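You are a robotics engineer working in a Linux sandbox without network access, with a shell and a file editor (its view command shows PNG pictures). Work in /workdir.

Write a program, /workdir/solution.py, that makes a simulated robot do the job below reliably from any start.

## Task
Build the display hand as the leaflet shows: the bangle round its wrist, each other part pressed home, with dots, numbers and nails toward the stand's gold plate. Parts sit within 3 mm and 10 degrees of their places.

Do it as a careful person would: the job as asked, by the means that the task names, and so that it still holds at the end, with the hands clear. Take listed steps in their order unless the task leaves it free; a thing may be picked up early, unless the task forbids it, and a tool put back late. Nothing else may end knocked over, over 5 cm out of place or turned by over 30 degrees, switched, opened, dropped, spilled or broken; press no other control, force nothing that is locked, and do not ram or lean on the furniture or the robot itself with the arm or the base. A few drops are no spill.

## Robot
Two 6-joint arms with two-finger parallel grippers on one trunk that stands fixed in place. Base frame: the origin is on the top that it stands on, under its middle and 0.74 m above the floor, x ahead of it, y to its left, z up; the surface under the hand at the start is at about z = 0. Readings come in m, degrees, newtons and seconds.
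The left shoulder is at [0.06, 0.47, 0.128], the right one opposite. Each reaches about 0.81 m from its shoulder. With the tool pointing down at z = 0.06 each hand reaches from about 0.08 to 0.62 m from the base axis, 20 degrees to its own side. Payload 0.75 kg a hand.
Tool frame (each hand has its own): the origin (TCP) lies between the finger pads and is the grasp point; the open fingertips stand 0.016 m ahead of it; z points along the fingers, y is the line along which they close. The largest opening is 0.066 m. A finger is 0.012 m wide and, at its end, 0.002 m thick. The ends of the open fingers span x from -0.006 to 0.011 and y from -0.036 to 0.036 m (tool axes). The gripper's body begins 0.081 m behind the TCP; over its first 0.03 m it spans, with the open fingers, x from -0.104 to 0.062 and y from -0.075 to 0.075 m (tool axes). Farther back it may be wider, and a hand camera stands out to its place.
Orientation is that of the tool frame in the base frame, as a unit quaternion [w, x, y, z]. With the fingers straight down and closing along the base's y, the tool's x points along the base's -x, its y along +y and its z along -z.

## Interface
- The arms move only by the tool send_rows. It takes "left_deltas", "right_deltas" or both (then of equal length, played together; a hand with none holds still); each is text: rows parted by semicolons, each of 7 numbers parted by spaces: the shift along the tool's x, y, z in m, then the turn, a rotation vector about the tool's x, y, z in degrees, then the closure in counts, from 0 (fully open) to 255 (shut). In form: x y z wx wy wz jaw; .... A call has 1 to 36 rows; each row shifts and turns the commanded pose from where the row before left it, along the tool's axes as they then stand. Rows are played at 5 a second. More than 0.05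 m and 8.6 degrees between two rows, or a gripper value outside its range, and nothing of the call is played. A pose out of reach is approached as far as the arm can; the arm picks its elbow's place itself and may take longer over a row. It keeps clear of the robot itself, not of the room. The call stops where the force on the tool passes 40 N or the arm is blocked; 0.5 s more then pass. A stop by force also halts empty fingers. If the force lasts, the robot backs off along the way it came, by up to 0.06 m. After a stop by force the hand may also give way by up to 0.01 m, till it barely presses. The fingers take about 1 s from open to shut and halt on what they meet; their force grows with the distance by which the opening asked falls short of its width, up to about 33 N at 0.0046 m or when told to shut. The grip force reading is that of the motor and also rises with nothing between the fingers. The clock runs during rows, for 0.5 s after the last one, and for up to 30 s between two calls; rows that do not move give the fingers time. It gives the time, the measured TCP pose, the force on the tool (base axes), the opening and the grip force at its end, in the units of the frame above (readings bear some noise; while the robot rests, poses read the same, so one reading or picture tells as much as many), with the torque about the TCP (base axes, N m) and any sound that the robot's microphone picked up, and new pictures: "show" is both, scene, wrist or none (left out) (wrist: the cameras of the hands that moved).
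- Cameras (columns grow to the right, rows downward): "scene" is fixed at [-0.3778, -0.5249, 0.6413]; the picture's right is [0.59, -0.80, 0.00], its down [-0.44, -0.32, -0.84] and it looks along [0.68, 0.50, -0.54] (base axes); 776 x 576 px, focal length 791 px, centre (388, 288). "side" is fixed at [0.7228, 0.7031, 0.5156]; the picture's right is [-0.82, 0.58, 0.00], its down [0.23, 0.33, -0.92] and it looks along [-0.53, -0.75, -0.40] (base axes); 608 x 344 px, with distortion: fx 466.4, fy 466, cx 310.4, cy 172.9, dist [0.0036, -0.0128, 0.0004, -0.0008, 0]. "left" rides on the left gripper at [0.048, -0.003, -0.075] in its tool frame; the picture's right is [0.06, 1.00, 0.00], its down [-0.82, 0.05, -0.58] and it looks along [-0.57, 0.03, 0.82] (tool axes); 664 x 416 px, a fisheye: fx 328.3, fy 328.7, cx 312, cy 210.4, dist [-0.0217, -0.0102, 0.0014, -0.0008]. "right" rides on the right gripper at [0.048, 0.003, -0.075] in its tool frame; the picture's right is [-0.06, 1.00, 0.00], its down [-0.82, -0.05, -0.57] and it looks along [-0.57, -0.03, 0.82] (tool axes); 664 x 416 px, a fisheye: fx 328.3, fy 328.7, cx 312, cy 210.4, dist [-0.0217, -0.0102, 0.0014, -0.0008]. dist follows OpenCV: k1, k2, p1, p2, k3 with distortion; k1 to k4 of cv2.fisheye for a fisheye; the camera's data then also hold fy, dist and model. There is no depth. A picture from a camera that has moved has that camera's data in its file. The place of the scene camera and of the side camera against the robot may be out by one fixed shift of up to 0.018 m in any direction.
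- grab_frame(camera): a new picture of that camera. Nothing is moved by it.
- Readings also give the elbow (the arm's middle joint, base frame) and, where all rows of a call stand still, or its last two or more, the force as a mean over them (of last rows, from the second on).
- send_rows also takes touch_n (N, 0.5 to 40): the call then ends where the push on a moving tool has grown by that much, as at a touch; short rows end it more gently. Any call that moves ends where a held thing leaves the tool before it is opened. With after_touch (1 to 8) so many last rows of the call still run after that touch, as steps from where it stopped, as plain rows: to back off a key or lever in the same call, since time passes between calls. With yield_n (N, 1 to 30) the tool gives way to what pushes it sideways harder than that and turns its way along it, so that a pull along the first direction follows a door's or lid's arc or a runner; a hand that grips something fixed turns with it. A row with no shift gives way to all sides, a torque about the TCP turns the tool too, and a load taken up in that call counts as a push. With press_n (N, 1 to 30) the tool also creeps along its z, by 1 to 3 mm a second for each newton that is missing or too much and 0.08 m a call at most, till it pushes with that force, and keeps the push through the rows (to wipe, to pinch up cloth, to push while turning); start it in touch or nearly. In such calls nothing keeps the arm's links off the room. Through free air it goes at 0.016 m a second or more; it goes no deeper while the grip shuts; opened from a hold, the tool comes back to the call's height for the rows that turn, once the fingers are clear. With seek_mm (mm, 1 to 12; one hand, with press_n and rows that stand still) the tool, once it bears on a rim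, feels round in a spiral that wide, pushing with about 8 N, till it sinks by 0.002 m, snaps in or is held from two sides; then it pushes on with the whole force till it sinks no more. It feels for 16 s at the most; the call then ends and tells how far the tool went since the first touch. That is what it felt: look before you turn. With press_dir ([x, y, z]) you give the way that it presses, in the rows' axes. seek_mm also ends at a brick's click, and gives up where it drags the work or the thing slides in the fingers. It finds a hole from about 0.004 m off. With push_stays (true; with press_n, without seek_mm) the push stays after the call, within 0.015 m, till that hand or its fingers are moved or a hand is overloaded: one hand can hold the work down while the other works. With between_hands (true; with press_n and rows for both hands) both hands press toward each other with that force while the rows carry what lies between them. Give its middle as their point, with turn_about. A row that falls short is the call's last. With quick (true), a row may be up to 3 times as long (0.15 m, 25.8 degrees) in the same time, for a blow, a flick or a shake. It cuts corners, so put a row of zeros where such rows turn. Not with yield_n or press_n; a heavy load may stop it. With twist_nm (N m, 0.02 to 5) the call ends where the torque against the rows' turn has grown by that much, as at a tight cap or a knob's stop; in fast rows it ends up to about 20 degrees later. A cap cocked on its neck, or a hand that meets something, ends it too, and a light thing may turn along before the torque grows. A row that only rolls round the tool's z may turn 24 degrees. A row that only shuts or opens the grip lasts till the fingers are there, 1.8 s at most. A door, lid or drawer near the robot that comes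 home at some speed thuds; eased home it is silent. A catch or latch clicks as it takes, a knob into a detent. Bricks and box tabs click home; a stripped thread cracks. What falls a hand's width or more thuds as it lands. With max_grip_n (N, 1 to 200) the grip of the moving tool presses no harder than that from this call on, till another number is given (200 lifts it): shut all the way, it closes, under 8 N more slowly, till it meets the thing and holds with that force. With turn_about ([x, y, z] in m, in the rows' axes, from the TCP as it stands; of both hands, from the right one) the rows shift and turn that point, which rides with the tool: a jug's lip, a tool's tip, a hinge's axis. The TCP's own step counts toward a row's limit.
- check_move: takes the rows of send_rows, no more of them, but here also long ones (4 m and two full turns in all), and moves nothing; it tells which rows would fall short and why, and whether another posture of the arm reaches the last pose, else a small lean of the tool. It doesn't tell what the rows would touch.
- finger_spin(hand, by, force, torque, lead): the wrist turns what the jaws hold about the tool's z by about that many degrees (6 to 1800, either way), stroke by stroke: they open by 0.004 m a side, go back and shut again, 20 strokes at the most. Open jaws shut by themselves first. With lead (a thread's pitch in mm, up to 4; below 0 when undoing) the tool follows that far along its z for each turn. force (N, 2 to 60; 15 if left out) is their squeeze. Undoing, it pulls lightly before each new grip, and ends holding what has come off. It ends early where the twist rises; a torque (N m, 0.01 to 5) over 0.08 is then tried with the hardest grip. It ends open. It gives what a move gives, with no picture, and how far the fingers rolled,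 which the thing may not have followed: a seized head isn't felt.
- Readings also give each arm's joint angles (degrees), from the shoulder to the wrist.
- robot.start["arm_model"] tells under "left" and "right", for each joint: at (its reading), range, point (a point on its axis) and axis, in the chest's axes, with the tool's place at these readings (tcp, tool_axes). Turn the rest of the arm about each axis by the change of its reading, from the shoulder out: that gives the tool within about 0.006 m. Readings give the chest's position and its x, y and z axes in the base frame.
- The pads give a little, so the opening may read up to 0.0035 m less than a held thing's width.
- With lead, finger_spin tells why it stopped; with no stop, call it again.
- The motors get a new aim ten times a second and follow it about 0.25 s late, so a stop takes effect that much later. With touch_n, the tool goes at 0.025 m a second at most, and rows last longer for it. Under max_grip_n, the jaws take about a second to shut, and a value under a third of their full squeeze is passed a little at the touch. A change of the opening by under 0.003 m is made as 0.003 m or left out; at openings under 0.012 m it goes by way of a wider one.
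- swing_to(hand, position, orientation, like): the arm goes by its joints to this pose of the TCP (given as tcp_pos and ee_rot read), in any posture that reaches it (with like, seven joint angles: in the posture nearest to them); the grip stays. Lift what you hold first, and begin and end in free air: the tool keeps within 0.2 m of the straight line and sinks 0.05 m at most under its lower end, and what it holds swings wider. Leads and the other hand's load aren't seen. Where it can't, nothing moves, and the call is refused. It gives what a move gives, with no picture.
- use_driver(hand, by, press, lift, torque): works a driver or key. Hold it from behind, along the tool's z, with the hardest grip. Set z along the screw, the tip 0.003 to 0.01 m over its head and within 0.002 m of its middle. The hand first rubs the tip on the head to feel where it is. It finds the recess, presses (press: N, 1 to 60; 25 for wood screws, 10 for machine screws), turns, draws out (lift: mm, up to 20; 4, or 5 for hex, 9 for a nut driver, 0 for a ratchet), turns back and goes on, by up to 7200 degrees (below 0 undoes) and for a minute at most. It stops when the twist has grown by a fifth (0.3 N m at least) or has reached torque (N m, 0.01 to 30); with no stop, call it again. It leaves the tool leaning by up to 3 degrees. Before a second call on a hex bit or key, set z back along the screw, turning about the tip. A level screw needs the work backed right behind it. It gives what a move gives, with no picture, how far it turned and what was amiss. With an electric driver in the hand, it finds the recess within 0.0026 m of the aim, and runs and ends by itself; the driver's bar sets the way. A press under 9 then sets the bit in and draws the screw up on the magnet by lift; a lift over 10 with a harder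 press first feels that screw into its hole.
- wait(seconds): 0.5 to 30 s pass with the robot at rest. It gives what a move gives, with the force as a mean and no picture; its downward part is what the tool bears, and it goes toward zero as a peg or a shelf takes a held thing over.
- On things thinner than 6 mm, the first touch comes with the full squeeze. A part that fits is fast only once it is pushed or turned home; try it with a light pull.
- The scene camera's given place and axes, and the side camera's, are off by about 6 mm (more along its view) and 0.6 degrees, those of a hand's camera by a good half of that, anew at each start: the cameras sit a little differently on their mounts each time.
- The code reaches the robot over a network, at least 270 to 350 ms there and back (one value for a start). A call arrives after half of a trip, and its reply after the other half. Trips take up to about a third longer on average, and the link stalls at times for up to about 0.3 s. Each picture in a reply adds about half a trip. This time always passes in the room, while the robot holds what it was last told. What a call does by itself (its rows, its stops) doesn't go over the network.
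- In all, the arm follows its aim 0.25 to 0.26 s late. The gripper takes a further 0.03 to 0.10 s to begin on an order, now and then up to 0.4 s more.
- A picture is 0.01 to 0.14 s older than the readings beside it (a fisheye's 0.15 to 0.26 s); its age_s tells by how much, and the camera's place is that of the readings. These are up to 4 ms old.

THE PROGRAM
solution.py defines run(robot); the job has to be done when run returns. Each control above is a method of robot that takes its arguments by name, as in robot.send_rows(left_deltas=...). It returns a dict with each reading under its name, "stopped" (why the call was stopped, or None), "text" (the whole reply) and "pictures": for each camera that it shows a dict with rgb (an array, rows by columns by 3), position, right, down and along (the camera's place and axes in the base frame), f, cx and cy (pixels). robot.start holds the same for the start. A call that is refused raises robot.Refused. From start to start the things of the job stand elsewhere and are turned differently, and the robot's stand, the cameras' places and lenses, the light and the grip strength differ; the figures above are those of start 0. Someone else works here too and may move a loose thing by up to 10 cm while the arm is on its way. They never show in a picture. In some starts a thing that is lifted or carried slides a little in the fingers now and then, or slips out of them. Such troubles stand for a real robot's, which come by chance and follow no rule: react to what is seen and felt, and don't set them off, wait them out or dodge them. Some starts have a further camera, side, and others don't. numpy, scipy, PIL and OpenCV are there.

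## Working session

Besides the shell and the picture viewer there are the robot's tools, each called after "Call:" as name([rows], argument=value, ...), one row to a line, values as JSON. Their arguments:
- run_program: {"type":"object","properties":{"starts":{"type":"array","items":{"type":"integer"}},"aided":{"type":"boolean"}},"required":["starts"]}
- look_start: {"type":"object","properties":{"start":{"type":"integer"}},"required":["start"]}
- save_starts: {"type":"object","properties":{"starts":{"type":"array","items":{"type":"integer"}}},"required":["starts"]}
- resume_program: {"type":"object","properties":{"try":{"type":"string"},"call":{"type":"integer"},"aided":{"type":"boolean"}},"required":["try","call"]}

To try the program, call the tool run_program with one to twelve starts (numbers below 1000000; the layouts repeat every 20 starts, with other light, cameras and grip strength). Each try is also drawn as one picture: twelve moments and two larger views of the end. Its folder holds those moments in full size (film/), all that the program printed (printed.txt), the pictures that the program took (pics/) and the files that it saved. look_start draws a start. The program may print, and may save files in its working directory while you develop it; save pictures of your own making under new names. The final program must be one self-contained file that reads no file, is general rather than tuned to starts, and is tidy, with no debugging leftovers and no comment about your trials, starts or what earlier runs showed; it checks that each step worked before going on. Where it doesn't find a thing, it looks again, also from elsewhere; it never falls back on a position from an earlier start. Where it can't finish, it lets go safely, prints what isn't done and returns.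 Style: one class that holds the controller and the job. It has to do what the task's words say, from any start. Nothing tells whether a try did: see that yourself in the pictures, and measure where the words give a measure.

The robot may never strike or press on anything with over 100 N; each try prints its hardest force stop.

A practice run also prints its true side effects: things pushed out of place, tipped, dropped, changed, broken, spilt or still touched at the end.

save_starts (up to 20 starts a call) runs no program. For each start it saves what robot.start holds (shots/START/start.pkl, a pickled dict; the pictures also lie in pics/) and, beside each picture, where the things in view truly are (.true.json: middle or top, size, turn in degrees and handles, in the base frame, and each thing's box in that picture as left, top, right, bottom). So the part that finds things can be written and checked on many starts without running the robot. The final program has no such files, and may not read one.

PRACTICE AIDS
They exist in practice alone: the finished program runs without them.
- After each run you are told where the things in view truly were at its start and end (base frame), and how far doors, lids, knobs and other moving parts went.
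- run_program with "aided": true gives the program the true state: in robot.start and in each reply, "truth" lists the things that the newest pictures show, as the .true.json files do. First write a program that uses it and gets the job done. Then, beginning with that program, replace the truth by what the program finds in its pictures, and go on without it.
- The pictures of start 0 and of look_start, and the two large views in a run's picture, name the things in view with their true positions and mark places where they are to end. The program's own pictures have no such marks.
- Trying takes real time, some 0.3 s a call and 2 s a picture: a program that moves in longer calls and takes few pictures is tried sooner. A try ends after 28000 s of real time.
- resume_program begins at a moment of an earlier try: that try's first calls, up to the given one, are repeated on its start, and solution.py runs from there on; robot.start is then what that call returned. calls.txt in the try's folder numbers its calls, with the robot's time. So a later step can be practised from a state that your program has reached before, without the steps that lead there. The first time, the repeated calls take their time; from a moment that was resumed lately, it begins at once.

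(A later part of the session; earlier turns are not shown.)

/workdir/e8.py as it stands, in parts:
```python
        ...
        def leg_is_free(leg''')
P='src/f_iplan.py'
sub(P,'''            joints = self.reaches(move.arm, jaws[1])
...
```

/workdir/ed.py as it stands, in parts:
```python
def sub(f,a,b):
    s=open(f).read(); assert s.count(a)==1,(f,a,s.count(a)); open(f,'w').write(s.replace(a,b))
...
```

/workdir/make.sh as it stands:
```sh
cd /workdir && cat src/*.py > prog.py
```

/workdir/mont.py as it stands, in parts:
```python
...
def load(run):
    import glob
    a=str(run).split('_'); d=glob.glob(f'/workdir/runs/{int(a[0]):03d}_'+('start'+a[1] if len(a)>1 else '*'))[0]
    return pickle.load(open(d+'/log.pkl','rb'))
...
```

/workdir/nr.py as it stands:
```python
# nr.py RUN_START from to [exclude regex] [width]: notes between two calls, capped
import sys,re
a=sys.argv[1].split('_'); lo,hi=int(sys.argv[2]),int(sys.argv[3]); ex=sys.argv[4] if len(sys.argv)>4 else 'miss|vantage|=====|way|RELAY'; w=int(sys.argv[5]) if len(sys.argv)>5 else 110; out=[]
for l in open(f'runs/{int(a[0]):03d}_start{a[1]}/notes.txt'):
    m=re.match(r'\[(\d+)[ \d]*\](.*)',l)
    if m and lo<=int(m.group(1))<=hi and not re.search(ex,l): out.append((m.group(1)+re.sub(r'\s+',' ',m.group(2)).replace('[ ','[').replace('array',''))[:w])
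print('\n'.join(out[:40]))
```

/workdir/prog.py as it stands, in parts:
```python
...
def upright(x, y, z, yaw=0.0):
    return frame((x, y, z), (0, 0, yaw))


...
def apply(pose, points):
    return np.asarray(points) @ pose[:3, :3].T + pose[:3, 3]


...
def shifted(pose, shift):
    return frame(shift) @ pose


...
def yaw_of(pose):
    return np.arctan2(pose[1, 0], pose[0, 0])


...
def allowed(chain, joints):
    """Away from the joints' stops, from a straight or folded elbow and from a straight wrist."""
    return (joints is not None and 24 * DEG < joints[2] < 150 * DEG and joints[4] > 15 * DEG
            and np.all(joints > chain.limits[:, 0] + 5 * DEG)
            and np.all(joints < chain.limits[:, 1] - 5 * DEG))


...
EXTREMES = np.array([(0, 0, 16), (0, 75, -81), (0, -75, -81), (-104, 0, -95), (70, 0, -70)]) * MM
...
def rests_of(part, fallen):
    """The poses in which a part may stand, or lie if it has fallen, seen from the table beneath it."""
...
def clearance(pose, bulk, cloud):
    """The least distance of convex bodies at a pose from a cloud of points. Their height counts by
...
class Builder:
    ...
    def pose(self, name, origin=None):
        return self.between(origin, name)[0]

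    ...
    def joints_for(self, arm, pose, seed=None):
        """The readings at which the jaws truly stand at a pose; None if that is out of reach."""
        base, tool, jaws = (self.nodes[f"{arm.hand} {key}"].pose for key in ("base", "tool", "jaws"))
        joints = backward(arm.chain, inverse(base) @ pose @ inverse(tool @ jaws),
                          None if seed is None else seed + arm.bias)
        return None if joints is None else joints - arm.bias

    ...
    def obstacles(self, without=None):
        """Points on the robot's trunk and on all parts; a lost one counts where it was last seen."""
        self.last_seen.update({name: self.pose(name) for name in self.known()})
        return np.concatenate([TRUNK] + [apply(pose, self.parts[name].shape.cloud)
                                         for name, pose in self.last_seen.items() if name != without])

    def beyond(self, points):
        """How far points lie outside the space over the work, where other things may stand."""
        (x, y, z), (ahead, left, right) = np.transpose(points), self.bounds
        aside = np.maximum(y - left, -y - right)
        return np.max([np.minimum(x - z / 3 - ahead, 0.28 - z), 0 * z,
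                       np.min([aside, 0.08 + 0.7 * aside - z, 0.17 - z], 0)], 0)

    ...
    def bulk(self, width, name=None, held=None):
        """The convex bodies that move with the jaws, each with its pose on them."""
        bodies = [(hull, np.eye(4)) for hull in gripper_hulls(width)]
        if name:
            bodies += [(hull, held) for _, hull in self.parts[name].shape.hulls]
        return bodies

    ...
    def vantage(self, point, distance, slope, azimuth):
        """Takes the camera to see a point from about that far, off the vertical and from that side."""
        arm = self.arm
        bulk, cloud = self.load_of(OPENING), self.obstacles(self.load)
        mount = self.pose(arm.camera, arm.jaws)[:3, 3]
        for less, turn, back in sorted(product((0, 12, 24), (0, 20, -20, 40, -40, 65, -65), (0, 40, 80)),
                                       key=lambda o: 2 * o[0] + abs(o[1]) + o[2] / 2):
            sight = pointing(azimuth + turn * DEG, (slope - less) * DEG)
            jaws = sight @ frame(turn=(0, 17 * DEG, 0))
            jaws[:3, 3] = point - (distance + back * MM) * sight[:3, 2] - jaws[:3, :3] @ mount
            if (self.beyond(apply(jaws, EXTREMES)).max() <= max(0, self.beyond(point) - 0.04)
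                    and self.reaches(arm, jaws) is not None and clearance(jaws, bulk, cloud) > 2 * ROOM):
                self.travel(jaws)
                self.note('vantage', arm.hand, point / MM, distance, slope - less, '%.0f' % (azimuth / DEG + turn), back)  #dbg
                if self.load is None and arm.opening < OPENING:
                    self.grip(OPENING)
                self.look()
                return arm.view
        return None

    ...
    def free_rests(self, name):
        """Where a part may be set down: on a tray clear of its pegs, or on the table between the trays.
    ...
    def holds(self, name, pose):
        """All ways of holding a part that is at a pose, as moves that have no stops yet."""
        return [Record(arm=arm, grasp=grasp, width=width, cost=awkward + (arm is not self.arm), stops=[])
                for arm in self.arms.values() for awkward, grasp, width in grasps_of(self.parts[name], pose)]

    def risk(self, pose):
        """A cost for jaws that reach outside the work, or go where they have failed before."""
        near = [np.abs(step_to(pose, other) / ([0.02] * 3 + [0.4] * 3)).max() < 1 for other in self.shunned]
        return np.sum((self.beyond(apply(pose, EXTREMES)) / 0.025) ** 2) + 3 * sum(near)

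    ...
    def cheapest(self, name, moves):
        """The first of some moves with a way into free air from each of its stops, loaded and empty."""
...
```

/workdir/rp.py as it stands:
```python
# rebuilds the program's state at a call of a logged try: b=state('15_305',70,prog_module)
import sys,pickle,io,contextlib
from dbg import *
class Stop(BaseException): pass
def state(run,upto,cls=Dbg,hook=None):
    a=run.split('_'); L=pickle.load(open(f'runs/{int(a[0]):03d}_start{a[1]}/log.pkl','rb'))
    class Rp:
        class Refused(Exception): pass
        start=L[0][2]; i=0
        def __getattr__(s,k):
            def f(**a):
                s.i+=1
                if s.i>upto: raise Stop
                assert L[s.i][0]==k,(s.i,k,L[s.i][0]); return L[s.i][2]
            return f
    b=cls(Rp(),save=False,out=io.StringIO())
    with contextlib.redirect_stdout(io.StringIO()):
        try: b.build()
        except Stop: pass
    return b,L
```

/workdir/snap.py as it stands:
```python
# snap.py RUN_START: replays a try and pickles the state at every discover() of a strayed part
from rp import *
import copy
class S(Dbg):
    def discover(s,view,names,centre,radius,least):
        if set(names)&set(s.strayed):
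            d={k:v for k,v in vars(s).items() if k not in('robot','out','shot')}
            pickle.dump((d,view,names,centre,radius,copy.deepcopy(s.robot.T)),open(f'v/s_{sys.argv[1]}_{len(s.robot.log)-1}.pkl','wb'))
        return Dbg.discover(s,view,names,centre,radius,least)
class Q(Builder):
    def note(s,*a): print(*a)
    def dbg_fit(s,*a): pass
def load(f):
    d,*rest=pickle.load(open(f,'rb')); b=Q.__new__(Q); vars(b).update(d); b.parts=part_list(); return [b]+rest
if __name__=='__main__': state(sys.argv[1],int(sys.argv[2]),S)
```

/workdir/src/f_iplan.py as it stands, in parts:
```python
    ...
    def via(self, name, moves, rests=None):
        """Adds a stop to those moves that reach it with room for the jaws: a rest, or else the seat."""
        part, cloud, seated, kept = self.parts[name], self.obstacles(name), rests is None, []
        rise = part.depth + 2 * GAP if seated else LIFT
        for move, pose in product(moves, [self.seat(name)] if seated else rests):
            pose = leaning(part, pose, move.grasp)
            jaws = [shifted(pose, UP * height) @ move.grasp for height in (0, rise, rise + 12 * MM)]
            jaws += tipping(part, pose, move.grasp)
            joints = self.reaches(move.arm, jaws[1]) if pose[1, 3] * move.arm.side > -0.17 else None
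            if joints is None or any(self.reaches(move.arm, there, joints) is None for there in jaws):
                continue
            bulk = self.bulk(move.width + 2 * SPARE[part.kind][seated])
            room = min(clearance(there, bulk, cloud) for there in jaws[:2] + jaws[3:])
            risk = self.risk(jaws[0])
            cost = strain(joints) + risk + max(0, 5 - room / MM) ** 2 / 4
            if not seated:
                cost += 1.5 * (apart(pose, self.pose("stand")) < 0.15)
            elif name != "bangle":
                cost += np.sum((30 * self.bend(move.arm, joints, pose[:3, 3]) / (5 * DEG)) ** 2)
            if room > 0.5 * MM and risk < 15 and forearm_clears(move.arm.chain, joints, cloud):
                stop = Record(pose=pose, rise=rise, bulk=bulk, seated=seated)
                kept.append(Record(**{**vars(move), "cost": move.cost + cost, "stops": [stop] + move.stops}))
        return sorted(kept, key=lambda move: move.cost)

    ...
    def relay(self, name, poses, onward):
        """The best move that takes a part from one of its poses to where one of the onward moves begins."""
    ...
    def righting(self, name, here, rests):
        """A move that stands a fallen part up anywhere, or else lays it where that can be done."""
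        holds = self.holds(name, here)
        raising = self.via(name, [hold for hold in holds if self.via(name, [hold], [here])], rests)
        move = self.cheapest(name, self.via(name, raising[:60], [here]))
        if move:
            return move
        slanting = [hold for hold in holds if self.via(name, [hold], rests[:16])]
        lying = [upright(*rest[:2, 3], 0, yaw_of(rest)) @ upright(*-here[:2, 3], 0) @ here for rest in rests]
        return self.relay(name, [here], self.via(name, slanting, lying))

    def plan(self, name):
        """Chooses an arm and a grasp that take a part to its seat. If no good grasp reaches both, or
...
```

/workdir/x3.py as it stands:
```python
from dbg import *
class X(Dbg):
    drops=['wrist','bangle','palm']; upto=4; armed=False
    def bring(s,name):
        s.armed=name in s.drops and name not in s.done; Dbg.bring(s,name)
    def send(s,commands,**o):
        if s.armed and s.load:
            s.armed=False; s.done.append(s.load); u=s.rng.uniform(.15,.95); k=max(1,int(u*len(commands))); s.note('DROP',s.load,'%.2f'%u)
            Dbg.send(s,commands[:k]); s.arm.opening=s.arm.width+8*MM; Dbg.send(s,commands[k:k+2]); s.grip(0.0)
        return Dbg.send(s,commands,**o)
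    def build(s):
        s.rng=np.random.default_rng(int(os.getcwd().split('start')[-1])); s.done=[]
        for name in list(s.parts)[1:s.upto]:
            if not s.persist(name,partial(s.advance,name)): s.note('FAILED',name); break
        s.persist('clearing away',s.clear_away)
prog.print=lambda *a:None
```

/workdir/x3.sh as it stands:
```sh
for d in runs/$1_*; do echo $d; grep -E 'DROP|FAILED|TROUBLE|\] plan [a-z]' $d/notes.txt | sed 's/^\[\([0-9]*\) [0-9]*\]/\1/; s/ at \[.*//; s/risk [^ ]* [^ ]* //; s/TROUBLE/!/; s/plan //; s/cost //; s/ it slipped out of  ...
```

Call:
run_program(starts=[413,414,416,407])

```text
start 413: the program ran to its end; ended at 1454 s after 489 calls; force stops 0; side effects: none; picture: runs/026_start413/film.png
truly, at the start (base frame, m): hand stand middle [0.156, 0.001, 0.017], turned 61.0 degrees; jade bangle middle [0.176, 0.294, 0.01], turned -86.0 degrees; wrist piece middle [0.182, 0.194, 0.032], turned -86.0 degrees; palm piece middle [0.284, 0.252, 0.046], turned -86.0 degrees; thumb piece middle [0.284, -0.272, 0.031], turned -83.0 degrees; index finger piece middle [0.27, -0.162, 0.038], turned -83.0 degrees; middle finger piece middle [0.288, -0.309, 0.044], turned -83.0 degrees; ring finger piece middle [0.275, -0.199, 0.041], turned -83.0 degrees; little finger piece middle [0.279, -0.235, 0.033], turned -83.0 degrees; red nail tip middle [0.185, -0.21, 0.021], turned -83.0 degrees; pink nail tip middle [0.198, -0.32, 0.021], turned -83.0 degrees; gold nail tip middle [0.18, -0.173, 0.021], turned -83.0 degrees; purple nail tip middle [0.189, -0.247, 0.021], turned -83.0 degrees; teal nail tip middle [0.194, -0.283, 0.021], turned -83.0 degrees; pink staff t-shirt middle [0.384, 0.496, 0.049], its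 own corners (two of the hem, then the upper outer ends) [[0.508, 0.501, 0.013], [0.373, 0.499, 0.005], [0.485, 0.571, 0.005], [0.458, 0.434, 0.005]], the middle of its top edge [0.247, 0.526, 0.006], 12% lying open; shirt basket middle [0.375, 0.5, 0.035], turned -90.0 degrees
truly, at the end (base frame, m): hand stand middle [0.156, 0.001, 0.017], turned 61.0 degrees; jade bangle middle [0.156, 0.003, 0.024], turned -178.0 degrees; wrist piece middle [0.155, 0.001, 0.046], turned 62.0 degrees; palm piece middle [0.389, 0.195, 0.015], turned -155.0 degrees; thumb piece middle [0.284, -0.272, 0.031], turned -83.0 degrees; index finger piece middle [0.27, -0.162, 0.038], turned -83.0 degrees; middle finger piece middle [0.288, -0.309, 0.044], turned -83.0 degrees; ring finger piece middle [0.275, -0.199, 0.041], turned -83.0 degrees; little finger piece middle [0.279, -0.235, 0.033], turned -83.0 degrees; red nail tip middle [0.185, -0.21, 0.021], turned -83.0 degrees; pink nail tip middle [0.198, -0.32, 0.021], turned -83.0 degrees; gold nail tip middle [0.18, -0.173, 0.021], turned -83.0 degrees; purple nail tip middle [0.189, -0.247, 0.021], turned -83.0 degrees; teal nail tip middle [0.194, -0.283, 0.021], turned -83.0 degrees; grey hand part tray middle [0.224, 0.249, 0.006], turned -87.0 degrees; white finger tray middle [0.23, -0.242, 0.009], turned -83.0 degrees

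start 414: the program ran to its end; ended at 1192 s after 414 calls; force stops 0; side effects: none; picture: runs/026_start414/film.png
truly, at the start (base frame, m): hand stand middle [0.209, -0.007, 0.017], turned -168.0 degrees; jade bangle middle [0.229, 0.304, 0.01], turned -95.0 degrees; wrist piece middle [0.221, 0.204, 0.032], turned -95.0 degrees; palm piece middle [0.329, 0.248, 0.046], turned -95.0 degrees; thumb piece middle [0.307, -0.292, 0.031], turned -95.0 degrees; index finger piece middle [0.317, -0.181, 0.038], turned -95.0 degrees; middle finger piece middle [0.304, -0.329, 0.044], turned -95.0 degrees; ring finger piece middle [0.313, -0.218, 0.041], turned -95.0 degrees; little finger piece middle [0.31, -0.255, 0.033], turned -95.0 degrees; red nail tip middle [0.223, -0.21, 0.021], turned -95.0 degrees; pink nail tip middle [0.214, -0.321, 0.021], turned -95.0 degrees; gold nail tip middle [0.226, -0.173, 0.021], turned -95.0 degrees; purple nail tip middle [0.22, -0.247, 0.021], turned -95.0 degrees; teal nail tip middle [0.217, -0.284, 0.021], turned -95.0 degrees; pink staff t-shirt middle [0.434, 0.496, 0.049], its own corners (two of the hem, then the upper outer ends) [[0.558, 0.501, 0.013], [0.422, 0.499, 0.005], [0.535, 0.571, 0.005], [0.508, 0.434, 0.005]], the middle of its top edge [0.297, 0.527, 0.006], 12% lying open; shirt basket middle [0.425, 0.5, 0.035], turned -90.0 degrees
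truly, at the end (base frame, m): hand stand middle [0.209, -0.007, 0.017], turned -168.0 degrees; jade bangle middle [0.208, -0.007, 0.024], turned 24.0 degrees; wrist piece middle [0.209, -0.008, 0.046], turned -168.0 degrees; palm piece middle [0.357, 0.119, 0.021], turned 132.0 degrees; thumb piece middle [0.307, -0.292, 0.031], turned -95.0 degrees; index finger piece middle [0.317, -0.181, 0.038], turned -95.0 degrees; middle finger piece middle [0.304, -0.329, 0.044], turned -95.0 degrees; ring finger piece middle [0.313, -0.218, 0.041], turned -95.0 degrees; little finger piece middle [0.31, -0.255, 0.033], turned -95.0 degrees; red nail tip middle [0.223, -0.21, 0.021], turned -95.0 degrees; pink nail tip middle [0.214, -0.321, 0.021], turned -95.0 degrees; gold nail tip middle [0.226, -0.173, 0.021], turned -95.0 degrees; purple nail tip middle [0.22, -0.247, 0.021], turned -95.0 degrees; teal nail tip middle [0.217, -0.284, 0.021], turned -95.0 degrees; white finger tray middle [0.26, -0.251, 0.009], turned -95.0 degrees; grey hand part tray middle [0.269, 0.253, 0.006], turned -94.0 degrees

start 416: the program ran to its end; ended at 694 s after 327 calls; force stops 0; side effects: none; picture: runs/026_start416/film.png
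truly, at the start (base frame, m): hand stand middle [0.299, -0.035, 0.017], turned -180.0 degrees; jade bangle middle [0.225, 0.276, 0.01], turned -79.0 degrees; wrist piece middle [0.245, 0.178, 0.032], turned -79.0 degrees; palm piece middle [0.337, 0.249, 0.046], turned -79.0 degrees; thumb piece middle [0.325, -0.277, 0.031], turned -90.0 degrees; index finger piece middle [0.325, -0.166, 0.038], turned -90.0 degrees; middle finger piece middle [0.325, -0.314, 0.044], turned -90.0 degrees; ring finger piece middle [0.325, -0.203, 0.041], turned -90.0 degrees; little finger piece middle [0.325, -0.24, 0.033], turned -90.0 degrees; red nail tip middle [0.234, -0.203, 0.021], turned -90.0 degrees; pink nail tip middle [0.234, -0.314, 0.021], turned -90.0 degrees; gold nail tip middle [0.234, -0.166, 0.021], turned -90.0 degrees; purple nail tip middle [0.234, -0.24, 0.021], turned -90.0 degrees; teal nail tip middle [0.234, -0.277, 0.021], turned -90.0 degrees; display hand leaflet middle [0.541, -0.074, 0.133], turned -85.0 degrees; grey hand part tray middle [0.279, 0.238, 0.006], turned -79.0 degrees
truly, at the end (base frame, m): hand stand middle [0.299, -0.034, 0.017], turned -180.0 degrees; jade bangle middle [0.298, -0.035, 0.024], turned -11.0 degrees; wrist piece middle [0.299, -0.035, 0.046], turned 180.0 degrees; palm piece middle [0.31, -0.035, 0.1], turned 180.0 degrees; thumb piece middle [0.325, -0.277, 0.031], turned -90.0 degrees; index finger piece middle [0.325, -0.166, 0.038], turned -90.0 degrees; middle finger piece middle [0.325, -0.314, 0.044], turned -90.0 degrees; ring finger piece middle [0.325, -0.203, 0.041], turned -90.0 degrees; little finger piece middle [0.325, -0.24, 0.033], turned -90.0 degrees; red nail tip middle [0.234, -0.203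, 0.021], turned -90.0 degrees; pink nail tip middle [0.234, -0.314, 0.021], turned -90.0 degrees; gold nail tip middle [0.234, -0.166, 0.021], turned -90.0 degrees; purple nail tip middle [0.234, -0.24, 0.021], turned -90.0 degrees; teal nail tip middle [0.234, -0.277, 0.021], turned -90.0 degrees; grey hand part tray middle [0.278, 0.239, 0.006], turned -79.0 degrees; white finger tray middle [0.275, -0.24, 0.009], turned -90.0 degrees

start 407: the program ran to its end; ended at 1915 s after 605 calls; force stops 0; side effects: none; picture: runs/026_start407/film.png
truly, at the start (base frame, m): hand stand middle [0.233, 0.008, 0.017], turned 66.0 degrees; jade bangle middle [0.236, 0.312, 0.01], turned -92.0 degrees; wrist piece middle [0.232, 0.212, 0.032], turned -92.0 degrees; palm piece middle [0.339, 0.259, 0.046], turned -92.0 degrees; thumb piece middle [0.328, -0.27, 0.031], turned -77.0 degrees; index finger piece middle [0.303, -0.162, 0.038], turned -77.0 degrees; middle finger piece middle [0.336, -0.306, 0.044], turned -77.0 degrees; ring finger piece middle [0.311, -0.198, 0.041], turned -77.0 degrees; little finger piece middle [0.319, -0.234, 0.033], turned -77.0 degrees; red nail tip middle [0.223, -0.218, 0.021], turned -77.0 degrees; pink nail tip middle [0.248, -0.326, 0.021], turned -77.0 degrees; gold nail tip middle [0.214, -0.182, 0.021], turned -77.0 degrees; purple nail tip middle [0.231, -0.254, 0.021], turned -77.0 degrees; teal nail tip middle [0.24, -0.29, 0.021], turned -77.0 degrees; white finger tray middle [0.271, -0.245, 0.009], turned -77.0 degrees; display hand leaflet middle [0.539, -0.213, 0.133], turned -90.0 degrees
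truly, at the end (base frame, m): hand stand middle [0.233, 0.008, 0.017], turned 66.0 degrees; jade bangle middle [0.231, 0.007, 0.024], turned -171.0 degrees; wrist piece middle [0.232, 0.008, 0.046], turned 67.0 degrees; palm piece middle [0.256, 0.398, 0.048], turned -179.0 degrees; thumb piece middle [0.328, -0.27, 0.031], turned -77.0 degrees; index finger piece middle [0.303, -0.162, 0.038], turned -77.0 degrees; middle finger piece middle [0.336, -0.306, 0.044], turned -77.0 degrees; ring finger piece middle [0.311, -0.198, 0.041], turned -77.0 degrees; little finger piece middle [0.319, -0.234, 0.033], turned -77.0 degrees; red nail tip middle [0.223, -0.218, 0.021], turned -77.0 degrees; pink nail tip middle [0.248, -0.326, 0.021], turned -77.0 degrees; gold nail tip middle [0.214, -0.182, 0.021], turned -77.0 degrees; purple nail tip middle [0.231, -0.254, 0.021], turned -77.0 degrees; teal nail tip middle [0.24, -0.29, 0.021], turned -77.0 degrees; grey hand part tray middle [0.278, 0.262, 0.006], turned -92.0 degrees; white finger tray middle [0.271, -0.245, 0.009], turned -77.0 degrees
```

```bash
cd /workdir && sh x3.sh 026
```

```text
runs/026_start407
22 wrist 1.07 ;33 DROP wrist 0.28;36 ! wrist slip;46 wrist 1.05 ;87 bangle 2.57 ;101 DROP bangle 0.36;104 ! bangle slip;114 bangle 0.66 ;152 palm 1.03 ;165 DROP palm 0.94;169 ! palm slip;228 palm 7.84 TO [243. 317.4 20.4] up 0.50;231 ! palm the palm is not where it was;246 palm 11.27 TO [243. 317.4 20.4] up 0.50;249 ! palm the palm is not where it was;264 palm 13.77 TO [243. 317.4 20.4] up 0.50;267 ! palm the palm is not where it was;282 palm 17.18 TO [243. 317.4 20.4] up 0.50;285 ! palm the palm is not where it was;342 ! palm it is nowhere to be seen;419 ! palm no grasp;472 palm 19.97 TO [243. 317.4 20.4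] up 0.50;475 ! palm the palm is not where it was;490 palm 5.28 TO [243. 317.4 41.8] up 0.02;493 ! palm the palm is not where it was;508 palm 5.71 TO [243. 317.4 40.6] up 0.01;511 ! palm the palm is not where it was;526 palm 5.77 TO [243. 317.4 40.4] up 0.01;529 ! palm the palm is not where it was;603 ! palm it is nowhere to be seen;603 FAILED palm;
runs/026_start413
22 wrist 1.06 ;34 DROP wrist 0.19;37 ! wrist slip;47 wrist 1.05 ;90 bangle 2.54 ;102 DROP bangle 0.54;105 ! bangle slip;115 bangle 2.31 ;166 palm 1.07 ;177 DROP palm 0.18;180 ! palm slip;193 ! palm no grasp;201 ! palm no grasp;242 ! palm it found no way there; nothing moved;252 ! palm it found no way there; nothing moved;334 ! palm it is nowhere to be seen;391 ! palm it is nowhere to be seen;433 palm 7.18 TO [177.8 294.1 22.4] up -0.08;436 ! palm the palm is not where it was;447 ! palm it found no way there; nothing moved;457 ! palm it found no way there; nothing moved;477 ! palm it found no way there; nothing moved;487 ! palm it found no way there; nothing moved;487 FAILED palm;
runs/026_start414
22 wrist 0.92 ;34 DROP wrist 0.51;37 ! wrist slip;47 wrist 2.47 ;90 bangle 4.41 ;102 DROP bangle 0.59;105 ! bangle slip;115 bangle 4.28 ;164 palm 0.95 ;176 DROP palm 0.59;179 ! palm slip;189 ! palm no grasp;203 ! palm no grasp;210 ! palm it found no way there; nothing moved;248 ! palm no grasp;289 ! palm no grasp;300 ! palm no grasp;321 ! palm no grasp;344 ! palm no grasp;384 palm 13.31 TO [236. 303.3 23.9] up -0.17;387 ! palm the palm is not where it was;400 ! palm it found no way there; nothing moved;412 ! palm it found no way there; nothing moved;412 FAILED palm;
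runs/026_start416
22 wrist 1.47 ;34 DROP wrist 0.15;37 ! wrist slip;47 wrist 1.51 ;95 bangle 4.32 ;107 DROP bangle 0.54;111 ! bangle slip;121 bangle 6.87 right ;126 bangle 5.72 right ;173 palm 4.76 ;179 palm 3.77 ;190 DROP palm 0.35;193 ! palm slip;203 palm 8.65 TO [215.8 272. 20.4] up 0.50;248 palm 3.48 ;
```

```bash
cd /workdir && python3 nr.py 26_413 176 260 'miss|push' 170; echo; python3 nr.py 26_414 176 212 'miss|push' 170; cat t62.py t63.py | head -60
```

```text
177 look pal 0.75/382/1.0
177 DROP palm 0.18
180 TROUBLE palm it slipped out of the jaws
180 ===== palm 1
185 vantage left [292.5 215.6 0. ] 0.34 22 -37 0
187 look sta 0.96/105/0.6 wri 0.71/58/0.1 ban 0.78/77/0.6
187 scores ['pal'] [[68]]
187 look pal 0.69/94/0.2
189 vantage left [360.2 228.1 41.7] 0.22 42 11 0
190 scores ['pal'] [[]]
192 vantage left [360.2 228.1 41.7] 0.22 42 61 0
193 scores ['pal'] [[66]]
193 look pal 0.66/133/0.0
193 TROUBLE palm no grasp reaches both the part and its seat
193 ===== palm 2
197 vantage left [360.8 228.7 0. ] 0.34 22 -31 0
198 look sta 0.92/105/0.9 wri 0.76/57/0.1 ban 0.81/77/0.3
198 scores ['pal'] [[62]]
198 look pal 0.63/106/0.2
200 vantage left [360.3 228.4 42.9] 0.22 42 11 0
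201 scores ['pal'] [[66]]
201 look pal 0.66/131/0.4
201 TROUBLE palm no grasp reaches both the part and its seat
201 ===== palm 3
205 vantage left [360.8 228.5 0. ] 0.34 22 -31 0
206 look sta 0.93/103/0.5 wri 0.76/58/0.1 ban 0.83/78/0.3
206 scores ['pal'] [[]]
208 vantage left [330. 180. 0.] 0.34 22 -38 0
209 look sta 0.94/134/0.2 wri 0.73/64/0.1 ban 0.83/85/0.2
209 scores ['pal'] [[]]
211 vantage left [330. 360. 0.] 0.34 22 -17 0
212 look sta 0.97/52/0.7 ban 0.76/37/0.4
212 scores ['pal'] [[]]
214 vantage left [150. 180. 0.] 0.34 22 -57 0
215 look sta 0.93/68/0.6 wri 0.80/35/0.2 ban 0.79/50/0.1
215 scores ['pal'] [[49, 51]]
215 look pal 0.52/30/0.6
217 vantage left [186.5 74. 43.7] 0.22 42 27 0
218 look sta 0.75/135/0.7 wri 0.85/120/0.4 ban 0.79/52/0.3
218 scores ['pal'] [[46]]

176 look sta 0.99/26/0.1 pal 0.79/390/0.4
176 DROP palm 0.59
179 TROUBLE palm it slipped out of the jaws
179 ===== palm 1
184 vantage left [292.6 24.9 0. ] 0.34 22 -53 0
186 look sta 0.87/184/0.3 wri 0.73/99/0.2 ban 0.85/95/0.2
186 scores ['pal'] [[61]]
186 look pal 0.61/111/0.8
188 vantage left [323.5 99.7 41.6] 0.22 42 6 0
189 look sta 0.99/57/0.5
189 scores ['pal'] [[67]]
189 look pal 0.67/134/0.1
189 TROUBLE palm no grasp reaches both the part and its seat
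189 ===== palm 2
193 vantage left [323.4 99.2 0. ] 0.34 22 -46 0
194 look sta 0.89/145/0.2 wri 0.89/80/0.1 ban 0.91/85/0.2
194 scores ['pal'] [[]]
196 vantage left [330. 180. 0.] 0.34 22 -38 0
197 look sta 0.90/109/0.2 wri 0.82/58/0.1 ban 0.94/73/0.2
197 scores ['pal'] [[49, 48, 63, 57]]
197 look pal 0.67/40/1.2
199 vantage left [207.2 48.3 39.4] 0.22 42 4 0
200 look sta 0.64/172/0.5 wri 0.80/99/0.2 ban 0.80/135/0.7
200 scores ['pal'] [[]]
202 vantage left [207.2 48.3 39.4] 0.22 42 54 0
203 look sta 0.92/161/0.2 wri 0.77/139/0.2 ban 0.79/133/0.4
203 scores ['pal'] [[42, 64, 53]]
203 look pal 0.68/49/0.5
203 TROUBLE palm no grasp reaches both the part and its seat
203 ===== palm 3
207 vantage left [214.4 38.6 0. ] 0.34 22 -59 0
208 look sta 0.90/166/0.2 wri 0.83/96/0.2 ban 0.88/90/0.3
208 scores ['pal'] [[49]]
208 look pal 0.49/93/1.2
210 TROUBLE palm it found no way there; nothing moved
210 ===== palm 4
from rp import *
import x3,os
run,n=sys.argv[1],int(sys.argv[2]); os.getcwd=lambda:'start'+run.split('_')[1]
class Y(x3.X):
    def plan(s,name):
        if len(s.robot.log)-1>=n: raise Stop
        return x3.X.plan(s,name)
b,L=state(run,n,Y)
d={k:v for k,v in vars(b).items() if k not in('robot','out','shot')}; pickle.dump((d,),open(f'v/s_{run}_{n}.pkl','wb'))
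from snap import *
for f in '25_413_201','25_414_207','25_416_183':
    s,=load(f'v/s_{f}.pkl'); print(s.bounds*1000)
    try: s.plan('palm')
    except RuntimeError as e: print(e)
```

```bash
cd /workdir && python3 - <<'E'
import pickle,numpy as np
np.set_printoptions(precision=3,suppress=True,linewidth=200)
for r in ('026_start413','026_start414'):
    L=pickle.load(open(f'runs/{r}/log.pkl','rb'))
    for i,(k,a,x) in enumerate(L):
        if 'refused' in x:
            p=L[i-1][2]; h=a.get('hand')
            print(r,i,k,h,np.array(a['position']),np.round(a['like'],1),'now',p.get(h+'_joint angles'),p.get(h+'_tcp_pos'),p.get('stopped'),x['refused'])
E
cat om.py; ls runs/026_start413 | head -80 | tr '\n' ' '
```

```text
026_start413 242 swing_to left [-0.105  0.014  0.232] [119.5  23.8   0.   59.4 -24.2  94.9  85.9] now [101.5, 8.5, 0.0, 74.5, -8.7, 93.9, 43.5] [0.0074, 0.0606, 0.2553] None it found no way there; nothing moved
026_start413 252 swing_to left [-0.107  0.014  0.232] [119.9  24.1   0.   59.  -24.4  95.3  86.2] now [101.1, 9.0, 0.0, 74.0, -8.5, 94.0, 43.0] [0.0097, 0.0584, 0.2543] None it found no way there; nothing moved
026_start413 447 swing_to left [-0.106  0.011  0.232] [119.5  24.7   0.   57.8 -24.1  95.7  86.3] now [101.3, 13.7, 0.0, 69.6, -16.8, 92.2, 59.2] [0.0299, 0.0257, 0.2498] None it found no way there; nothing moved
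026_start413 457 swing_to left [-0.109  0.012  0.231] [119.9  25.    0.   57.6 -24.3  95.8  86.3] now [101.3, 13.4, 0.0, 69.8, -16.6, 92.0, 58.4] [0.0297, 0.0264, 0.2507] None it found no way there; nothing moved
026_start413 477 swing_to left [-0.113  0.012  0.23 ] [120.4  25.6   0.   57.  -24.5  96.1  86.7] now [101.1, 14.1, 0.0, 68.8, -16.4, 92.7, 57.4] [0.0301, 0.0244, 0.2504] None it found no way there; nothing moved
026_start413 487 swing_to left [-0.116  0.012  0.23 ] [120.7  25.9   0.   56.6 -24.7  96.4  86.8] now [100.9, 14.2, 0.0, 68.7, -16.1, 92.7, 56.1] [0.0306, 0.0241, 0.2505] None it found no way there; nothing moved
026_start414 210 swing_to left [-0.089  0.019  0.222] [117.8  31.    0.   49.6 -24.3 108.1 103.6] now [104.1, 20.5, 0.0, 63.1, -22.8, 101.4, 87.5] [0.0261, 0.0251, 0.2376] None it found no way there; nothing moved
026_start414 400 swing_to left [-0.094  0.01   0.229] [118.6  25.8   0.   57.1 -25.3  97.7  86.1] now [101.8, 15.2, 0.0, 68.3, -19.0, 94.2, 62.6] [0.0334, 0.0253, 0.247] None it found no way there; nothing moved
026_start414 412 swing_to left [-0.096  0.01   0.227] [118.9  26.3   0.   56.7 -25.5  98.   86.5] now [101.7, 15.4, 0.0, 68.2, -19.0, 93.9, 61.8] [0.0338, 0.0233, 0.2455] None it found no way there; nothing moved
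import sys,glob; from mont import *
# om.py 14_200:207,209 14_219:213 [box=..] [raw]
box=[170,0,470,260]; ims=[]; raw='raw' in sys.argv
for s in sys.argv[1:]:
    if s.startswith('box='): box=[int(v) for v in s[4:].split(',')]
for s in sys.argv[1:]:
    if ':' not in s: continue
    a,ns=s.split(':'); a=a.split('_'); d=f'runs/{int(a[0]):03d}_start{a[1]}'
    for n in ns.split(','):
        im=cv2.imread(f'{d}/o{int(n):03d}.jpg')[2*box[1]:2*box[3],2*box[0]:2*box[2]]
        k=420/im.shape[1]; ims.append(lab(cv2.resize(im,None,fx=k,fy=k,interpolation=cv2.INTER_CUBIC),n))
grid(ims,3 if len(ims)>4 else len(ims),'v/m.png')
calls.txt film film.png lags.pkl log.pkl notes.txt o007.jpg o010.jpg o013.jpg o016.jpg o019.jpg o022.jpg o025.jpg o034.jpg o044.jpg o047.jpg o050.jpg o058.jpg o062.jpg o067.jpg o090.jpg o093.jpg o102.jpg o112.jpg o115.jpg o118.jpg o127.jpg o130.jpg o135.jpg o153.jpg o157.jpg o166.jpg o169.jpg o177.jpg o187.jpg o190.jpg o193.jpg o198.jpg o201.jpg o206.jpg o209.jpg o212.jpg o215.jpg o218.jpg o221.jpg o224.jpg o228.jpg o231.jpg o234.jpg o237.jpg o240.jpg o247.jpg o250.jpg o257.jpg o260.jpg o265.jpg o268.jpg o271.jpg o276.jpg o279.jpg o284.jpg o287.jpg o290.jpg o295.jpg o298.jpg o303.jpg o306.jpg o311.jpg o314.jpg o317.jpg o320.jpg o323.jpg o327.jpg o331.jpg o334.jpg o339.jpg o342.jpg o345.jpg o348.jpg o351.jpg 
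```

```bash
cd /workdir && python3 om.py 26_413:187,193 26_414:189,203 26_407:228,231
```

```text
(no output)
```

```bash
cd /workdir && python3 om.py 26_413:187,193 26_414:189,203 26_407:228,231 box=100,0,560,300
```

```text
(no output)
```

View /workdir/v/m.png

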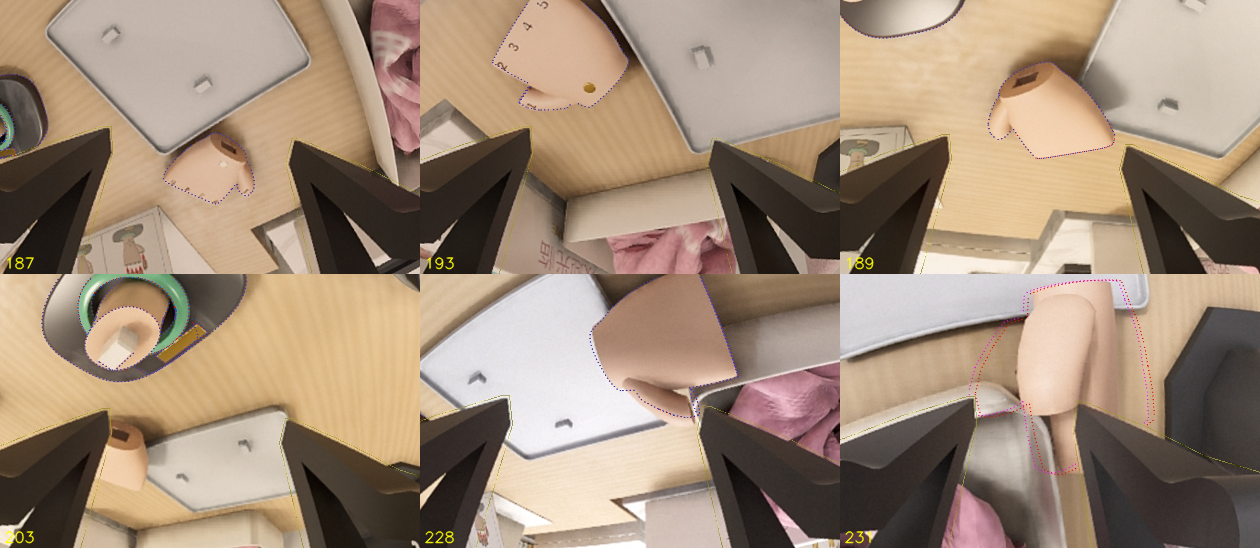

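```bash
cd /workdir && cat rp.py snap.py && (python3 t62.py 26_413 193 >/dev/null & python3 t62.py 26_414 189 > /dev/null; wait); ls v/s_26*
```

```text
# rebuilds the program's state at a call of a logged try: b=state('15_305',70,prog_module)
import sys,pickle,io,contextlib
from dbg import *
class Stop(BaseException): pass
def state(run,upto,cls=Dbg,hook=None):
    a=run.split('_'); L=pickle.load(open(f'runs/{int(a[0]):03d}_start{a[1]}/log.pkl','rb'))
    class Rp:
        class Refused(Exception): pass
        start=L[0][2]; i=0
        def __getattr__(s,k):
            def f(**a):
                s.i+=1
                if s.i>upto: raise Stop
                assert L[s.i][0]==k,(s.i,k,L[s.i][0]); return L[s.i][2]
            return f
    b=cls(Rp(),save=False,out=io.StringIO())
    with contextlib.redirect_stdout(io.StringIO()):
        try: b.build()
        except Stop: pass
    return b,L
# snap.py RUN_START: replays a try and pickles the state at every discover() of a strayed part
from rp import *
import copy
class S(Dbg):
    def discover(s,view,names,centre,radius,least):
        if set(names)&set(s.strayed):
            d={k:v for k,v in vars(s).items() if k not in('robot','out','shot')}
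            pickle.dump((d,view,names,centre,radius,copy.deepcopy(s.robot.T)),open(f'v/s_{sys.argv[1]}_{len(s.robot.log)-1}.pkl','wb'))
        return Dbg.discover(s,view,names,centre,radius,least)
class Q(Builder):
    def note(s,*a): print(*a)
    def dbg_fit(s,*a): pass
def load(f):
    d,*rest=pickle.load(open(f,'rb')); b=Q.__new__(Q); vars(b).update(d); b.parts=part_list(); return [b]+rest
if __name__=='__main__': state(sys.argv[1],int(sys.argv[2]),S)
v/s_26_413_193.pkl
v/s_26_414_189.pkl
```

```bash
cd /workdir && cat > t64.py <<'E'
from snap import *
for f in sys.argv[1:]:
    s,=load(f'v/s_{f}.pkl'); print(s.bounds*1000); here=s.pose('palm'); print(here[:3]*[100,100,100,1000]); cloud=s.obstacles('palm')
    for h in s.holds('palm',here):
        j=here@h.grasp; q=s.joints_for(h.arm,shifted(j,UP*LIFT))
        if q is None: continue
        room=clearance(j,s.bulk(h.width+11*MM),cloud)
        print(h.arm.hand[0],'z',j[:3,2]*100,'ok',allowed(h.arm.chain,q),q/DEG,'risk %.1f room %.1f'%(s.risk(j),room/MM))
E
python3 t64.py 26_413_193 26_414_189
```

```text
[360.8 387.5 350. ]
[[-90.1  -8.6  42.6 360.9]
 [-43.4  12.2 -89.3 228.7]
 [  2.5 -98.9 -14.7  21. ]]
l z [-74.3   8.1 -66.5] ok False [ 27.5  64.5  31.8  21.  128.9 -17.7] risk 113.7 room -7.7
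l z [-67.1  -3.6 -74. ] ok True [ 26.   54.2  48.9  21.7 114.5 -20.5] risk 103.8 room -0.6
l z [-57.2 -16.6 -80.3] ok True [ 24.3  45.5  63.   23.9 100.8 -23. ] risk 91.7 room -0.4
l z [-32.6 -40.5 -85.4] ok True [ 21.2  31.5  86.3  31.7  75.7 -30.1] risk 66.2 room 0.2
l z [-57.2 -16.6 -80.3] ok True [ 23.7  43.9  65.8  24.3  99.6 156.2] risk 70.5 room -0.4
l z [-32.6 -40.5 -85.4] ok True [ 20.7  30.4  88.6  32.5  74.7 148.6] risk 50.9 room 0.2
l z [-79.2   1.9 -61. ] ok False [ 26.   67.1  28.7  26.5 131.5 -18.1] risk 121.3 room -10.5
l z [-72.4 -10.3 -68.2] ok True [ 24.2  56.3  47.1  26.6 116.9 -21.9] risk 112.0 room -1.8
l z [-62.8 -23.6 -74.2] ok True [ 22.4  47.6  61.5  28.7 103.4 -24.9] risk 100.0 room -1.1
l z [-38.2 -47.5 -79.3] ok True [ 19.1  33.7  85.1  36.7  79.  -32.6] risk 73.8 room -0.5
l z [-62.8 -23.6 -74.2] ok True [ 21.8  46.   64.4  29.  102.3 154.1] risk 77.2 room -1.1
l z [-38.2 -47.5 -79.3] ok True [ 18.5  32.6  87.4  37.4  78.1 146.2] risk 56.1 room -0.6
l z [-70.6   8.3 -70.3] ok False [ 27.4  58.6  41.9  18.3 122.5  33.4] risk 109.7 room -5.8
l z [-62.8   9.2 -77.3] ok True [ 28.3  53.3  49.4  14.9 115.2  31.9] risk 99.0 room 1.5
l z [-55.8   9.9 -82.4] ok True [ 29.2  49.2  55.2  12.4 109.2  31.4] risk 89.9 room 3.1
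l z [-42.1  10.9 -90. ] ok True [30.9 42.4 64.7  8.3 98.6 31.5] risk 74.0 room 3.3
l z [-25.8  11.7 -95.9] ok True [33.1 35.6 74.4  3.6 87.1 33.1] risk 56.8 room 3.6
l z [  8.8  12.2 -98.9] ok True [38.4 24.4 92.2 -8.4 64.9 41.9] risk 28.4 room 3.9
l z [-73.    8.  -67.8] ok False [  27.3   58.    42.9   19.6  123.  -146.2] risk 80.0 room 0.1
l z [-66.8   8.7 -73.9] ok True [  28.    53.6   49.1   16.6  117.  -147.6] risk 72.8 room 3.0
l z [-25.8  11.7 -95.9] ok True [  33.4   33.9   77.     3.8   85.4 -146.6] risk 37.2 room 3.6
l z [  8.8  12.2 -98.9] ok True [  38.8   23.1   94.4   -8.5   63.3 -137.4] risk 18.7 room 3.9
[410.7 396.4 350. ]
[[-64.4   4.8  76.3 323.4]
 [ 74.4 -19.   64.   99.2]
 [ 17.6  98.1   8.7  19.3]]
l z [-20.5  25.7 -94.4] ok True [ 49.9  54.6  39.9  -0.8 107.5  25.8] risk 6.1 room 2.8
l z [ 11.   11.7 -98.7] ok True [53.5 37.1 70.6 -9.8 77.  30.7] risk 0.4 room 3.2
l z [-20.5  25.7 -94.4] ok True [  50.1   52.1   44.3   -0.4  105.3 -153.9] risk 1.2 room 2.7
l z [ 11.   11.7 -98.7] ok True [  53.7   35.7   73.2   -9.5   75.5 -148.9] risk 0.0 room 3.2
r z [-38.9  59.3 -70.5] ok False [46.1 66.8 25.5 44.7 79.3 15.8] risk 14.0 room -1.5
r z [ -6.3  71.3 -69.8] ok True [49.4 45.9 66.9 48.7 43.   3.1] risk 4.7 room -1.6
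r z [-38.9  59.3 -70.5] ok True [  46.3   63.2   32.5   45.2   76.6 -166.6] risk 5.1 room -1.5
r z [ -6.3  71.3 -69.8] ok False [  49.9   44.9   68.9   49.4   41.9 -177.7] risk 0.9 room -1.6
r z [-41.6  66.1 -62.5] ok True [44.7 64.1 34.1 52.  75.1  7.8] risk 15.9 room -2.0
r z [ -9.   78.1 -61.8] ok True [47.9 46.  70.2 61.1 42.4 -7.9] risk 6.0 room -2.1
r z [-41.6  66.1 -62.5] ok False [  44.9   61.5   39.2   52.6   73.4 -174.1] risk 6.1 room -2.0
r z [ -9.   78.1 -61.8] ok False [ 48.4  45.1  72.1  62.1  41.5 171. ] risk 1.3 room -2.2
```

```bash
cd /workdir && cat > t65.py <<'E'
from snap import *
s,=load('v/s_26_414_189.pkl'); name='palm'; here=s.pose(name); rests=s.free_rests(name); print(len(rests),np.unique(np.array([r[:3,3] for r in rests])*1000,axis=0))
holds=s.holds(name,here)
sl=[h for h in holds if s.via(name,[h],rests[:16])]; print(len(holds),len(sl))
lying=[upright(*rest[:2,3],0,yaw_of(rest))@upright(*-here[:2,3],0)@here for rest in rests]
on=s.via(name,sl,lying); print(len(on))
for l in on[:12]:
    r=s.via(name,holds,[l.stops[0].pose]); r2=s.via(name,r,[here]); print('%.1f'%l.cost,len(r),len(r2),bool(s.cheapest(name,r2[:5])),bool(s.cheapest(name,[l])))
E
python3 t65.py
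```

```text
8 [[236.  303.3   3.9]]
60 10
0
```

```bash
cd /workdir && cat ed.py t60.py; grep -l 'slipped out' runs/0{0,1}*/notes.txt runs/02[012]*/notes.txt runs/0*/printed.txt 2>/dev/null
```

```text
def sub(f,a,b):
    s=open(f).read(); assert s.count(a)==1,(f,a,s.count(a)); open(f,'w').write(s.replace(a,b))
A='src/a_geom.py'; C='src/c_vision.py'; D='src/d_misc.py'; E='src/e_core.py'; F='src/f_find.py'; J='src/f_job.py'; G='src/g_main.py'; B='src/b_models.py'
def cut(f,a,b,new):
    s=open(f).read(); i=s.index(a); j=s.index(b,i); open(f,'w').write(s[:i]+new+s[j:])
from fake import *
name=sys.argv[2]; sys.argv=sys.argv[:2]
for n in eval(sys.argv[1]):
    rb=Fake(n); b=rb.b=Blind(rb); b.aid(); rng=np.random.default_rng(n); b.arm=b.arms['left' if b.parts[name].side>0 else 'right']
    for k in list(b.parts)[1:list(b.parts).index(name)]: b.snapped=True; b.perch(k); b.built.append(k)
    p=b.pose(name); rs=[r for r in rests_of(b.parts[name],True) if not stands(r)]; cl=b.obstacles(name); out=[]
    for _ in range(2):
        while True:
            u=rng.uniform(); c=u*p[:2,3]+(1-u)*b.pose('stand')[:2,3]+rng.normal(size=2)*.03
            q=shifted(rs[rng.integers(len(rs))],(*c,0))
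            if cdist(cl[:,:2],apply(q,b.parts[name].shape.cloud)[:,:2]).min()>0.003: break
        b.place(name,None,q,doubt(1,1,1,1,1,1)); b.strayed[name]=p; t=time.time()
        try: m=b.plan(name); out.append('%s%s %.0f z%.2f x%+.0f'%(m.arm.hand[0],'U' if m.stops[1].pose[2,2]>.4 else 'L',m.cost,m.grasp[2,2],np.sign(m.grasp[2,0])))
        except RuntimeError: out.append('NONE %s %.0f n%d'%(q[:2,3]/MM,yaw_of(q)/DEG,len(b.via(name,b.holds(name,q),[q]))))
        out[-1]+=' %.0fs'%(time.time()-t)
    print(n,*out,sep=' | ',flush=True)
runs/009_start219/notes.txt
runs/015_start305/notes.txt
runs/017_start404/notes.txt
runs/018_start317/notes.txt
runs/018_start318/notes.txt
runs/019_start404/notes.txt
runs/009_start219/printed.txt
runs/015_start305/printed.txt
runs/017_start404/printed.txt
runs/018_start317/printed.txt
runs/018_start318/printed.txt
runs/019_start404/printed.txt
runs/019_start509/printed.txt
```

```bash
cd /workdir && grep -H 'slipped out' runs/0{0,1}*/printed.txt; python3 - <<'E'
from ed import *
P='src/f_iplan.py'
sub(P,"""        lying = [upright(*rest[:2, 3], 0, yaw_of(rest)) @ upright(*-here[:2, 3], 0) @ here for rest in rests]
        return self.relay(name, [here], self.via(name, slanting, lying))
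""","""        flat = max(rests_of(self.parts[name], True), key=lambda pose: pose[2, :3] @ here[2, :3])
        return self.relay(name, [here], self.via(name, slanting, [rest @ flat for rest in rests]))
""")
sub(P,"risk < 15","risk < 25")
sub(F,"""            if (self.beyond(apply(jaws, EXTREMES)).max() <= max(0, self.beyond(point) - 0.04)
                    and self.reaches""","""            if (self.beyond(apply(jaws, EXTREMES)).max() <= max(0, self.beyond(point) - 0.04)
                    and self.reaches""")
E
sh make.sh; cat > t63.py <<'E'
from snap import *
for f in sys.argv[1:]:
    s,=load(f'v/s_{f}.pkl'); print(s.bounds*1000)
    try: s.plan('palm')
    except RuntimeError as e: print(e)
E
python3 t63.py 26_413_193 26_414_189; python3 - <<'E'
import pickle,glob,numpy as np
np.set_printoptions(precision=3,suppress=True,linewidth=200)
# closest approach to the trunk of ordinary runs, and shortfall there
for f in sorted(glob.glob('runs/01[5-9]_*/log.pkl'))[:40]:
    L=pickle.load(open(f,'rb')); best=None
    for k,a,r in L:
        if k=='swing_to':
            p=np.array(a['position'])
            if abs(p[1])<0.2 and (best is None or p[0]<best[0][0]): best=(p,r.get(a['hand']+'_tcp_pos'),r.get('refused'))
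    if best and best[0][0]<0.09: print(f[5:18],*best)
E
```

```text
runs/009_start219/printed.txt:wrist: it slipped out of the jaws
runs/009_start219/printed.txt:middle nail: it slipped out of the jaws
runs/015_start305/printed.txt:bangle: it slipped out of the jaws
runs/017_start404/printed.txt:little nail: it slipped out of the jaws
runs/018_start317/printed.txt:wrist: it slipped out of the jaws
runs/018_start318/printed.txt:palm: it slipped out of the jaws
runs/019_start404/printed.txt:wrist: it slipped out of the jaws
runs/019_start509/printed.txt:    raise RuntimeError("it slipped out of the jaws")
runs/019_start509/printed.txt:RuntimeError: it slipped out of the jaws
[360.8 387.5 350. ]
plan RELAY [32.2 33.1 32.2 32.4]
plan palm cost 27.29 risk 18.7 0.0 left TO [177.8 294.1  26. ] up -0.10 at [-47.8 -11.5  34.7] z [-0.2  1.   0.1] y [0.4 0.  0.9] q [  58.    -5.6  137.4  -10.8   45.3 -140. ]
[410.7 396.4 350. ]
plan RELAY [13.5 13.7 13.7 13.7]
plan palm cost 8.59 risk 0.4 0.0 left TO [236.  303.3  25.9] up -0.10 at [-51.4  12.2  36.4] z [-0.2 -1.   0.1] y [ 0.4 -0.   0.9] q [ 40.5   0.8 129.7  10.8  48.  -31.8]
```

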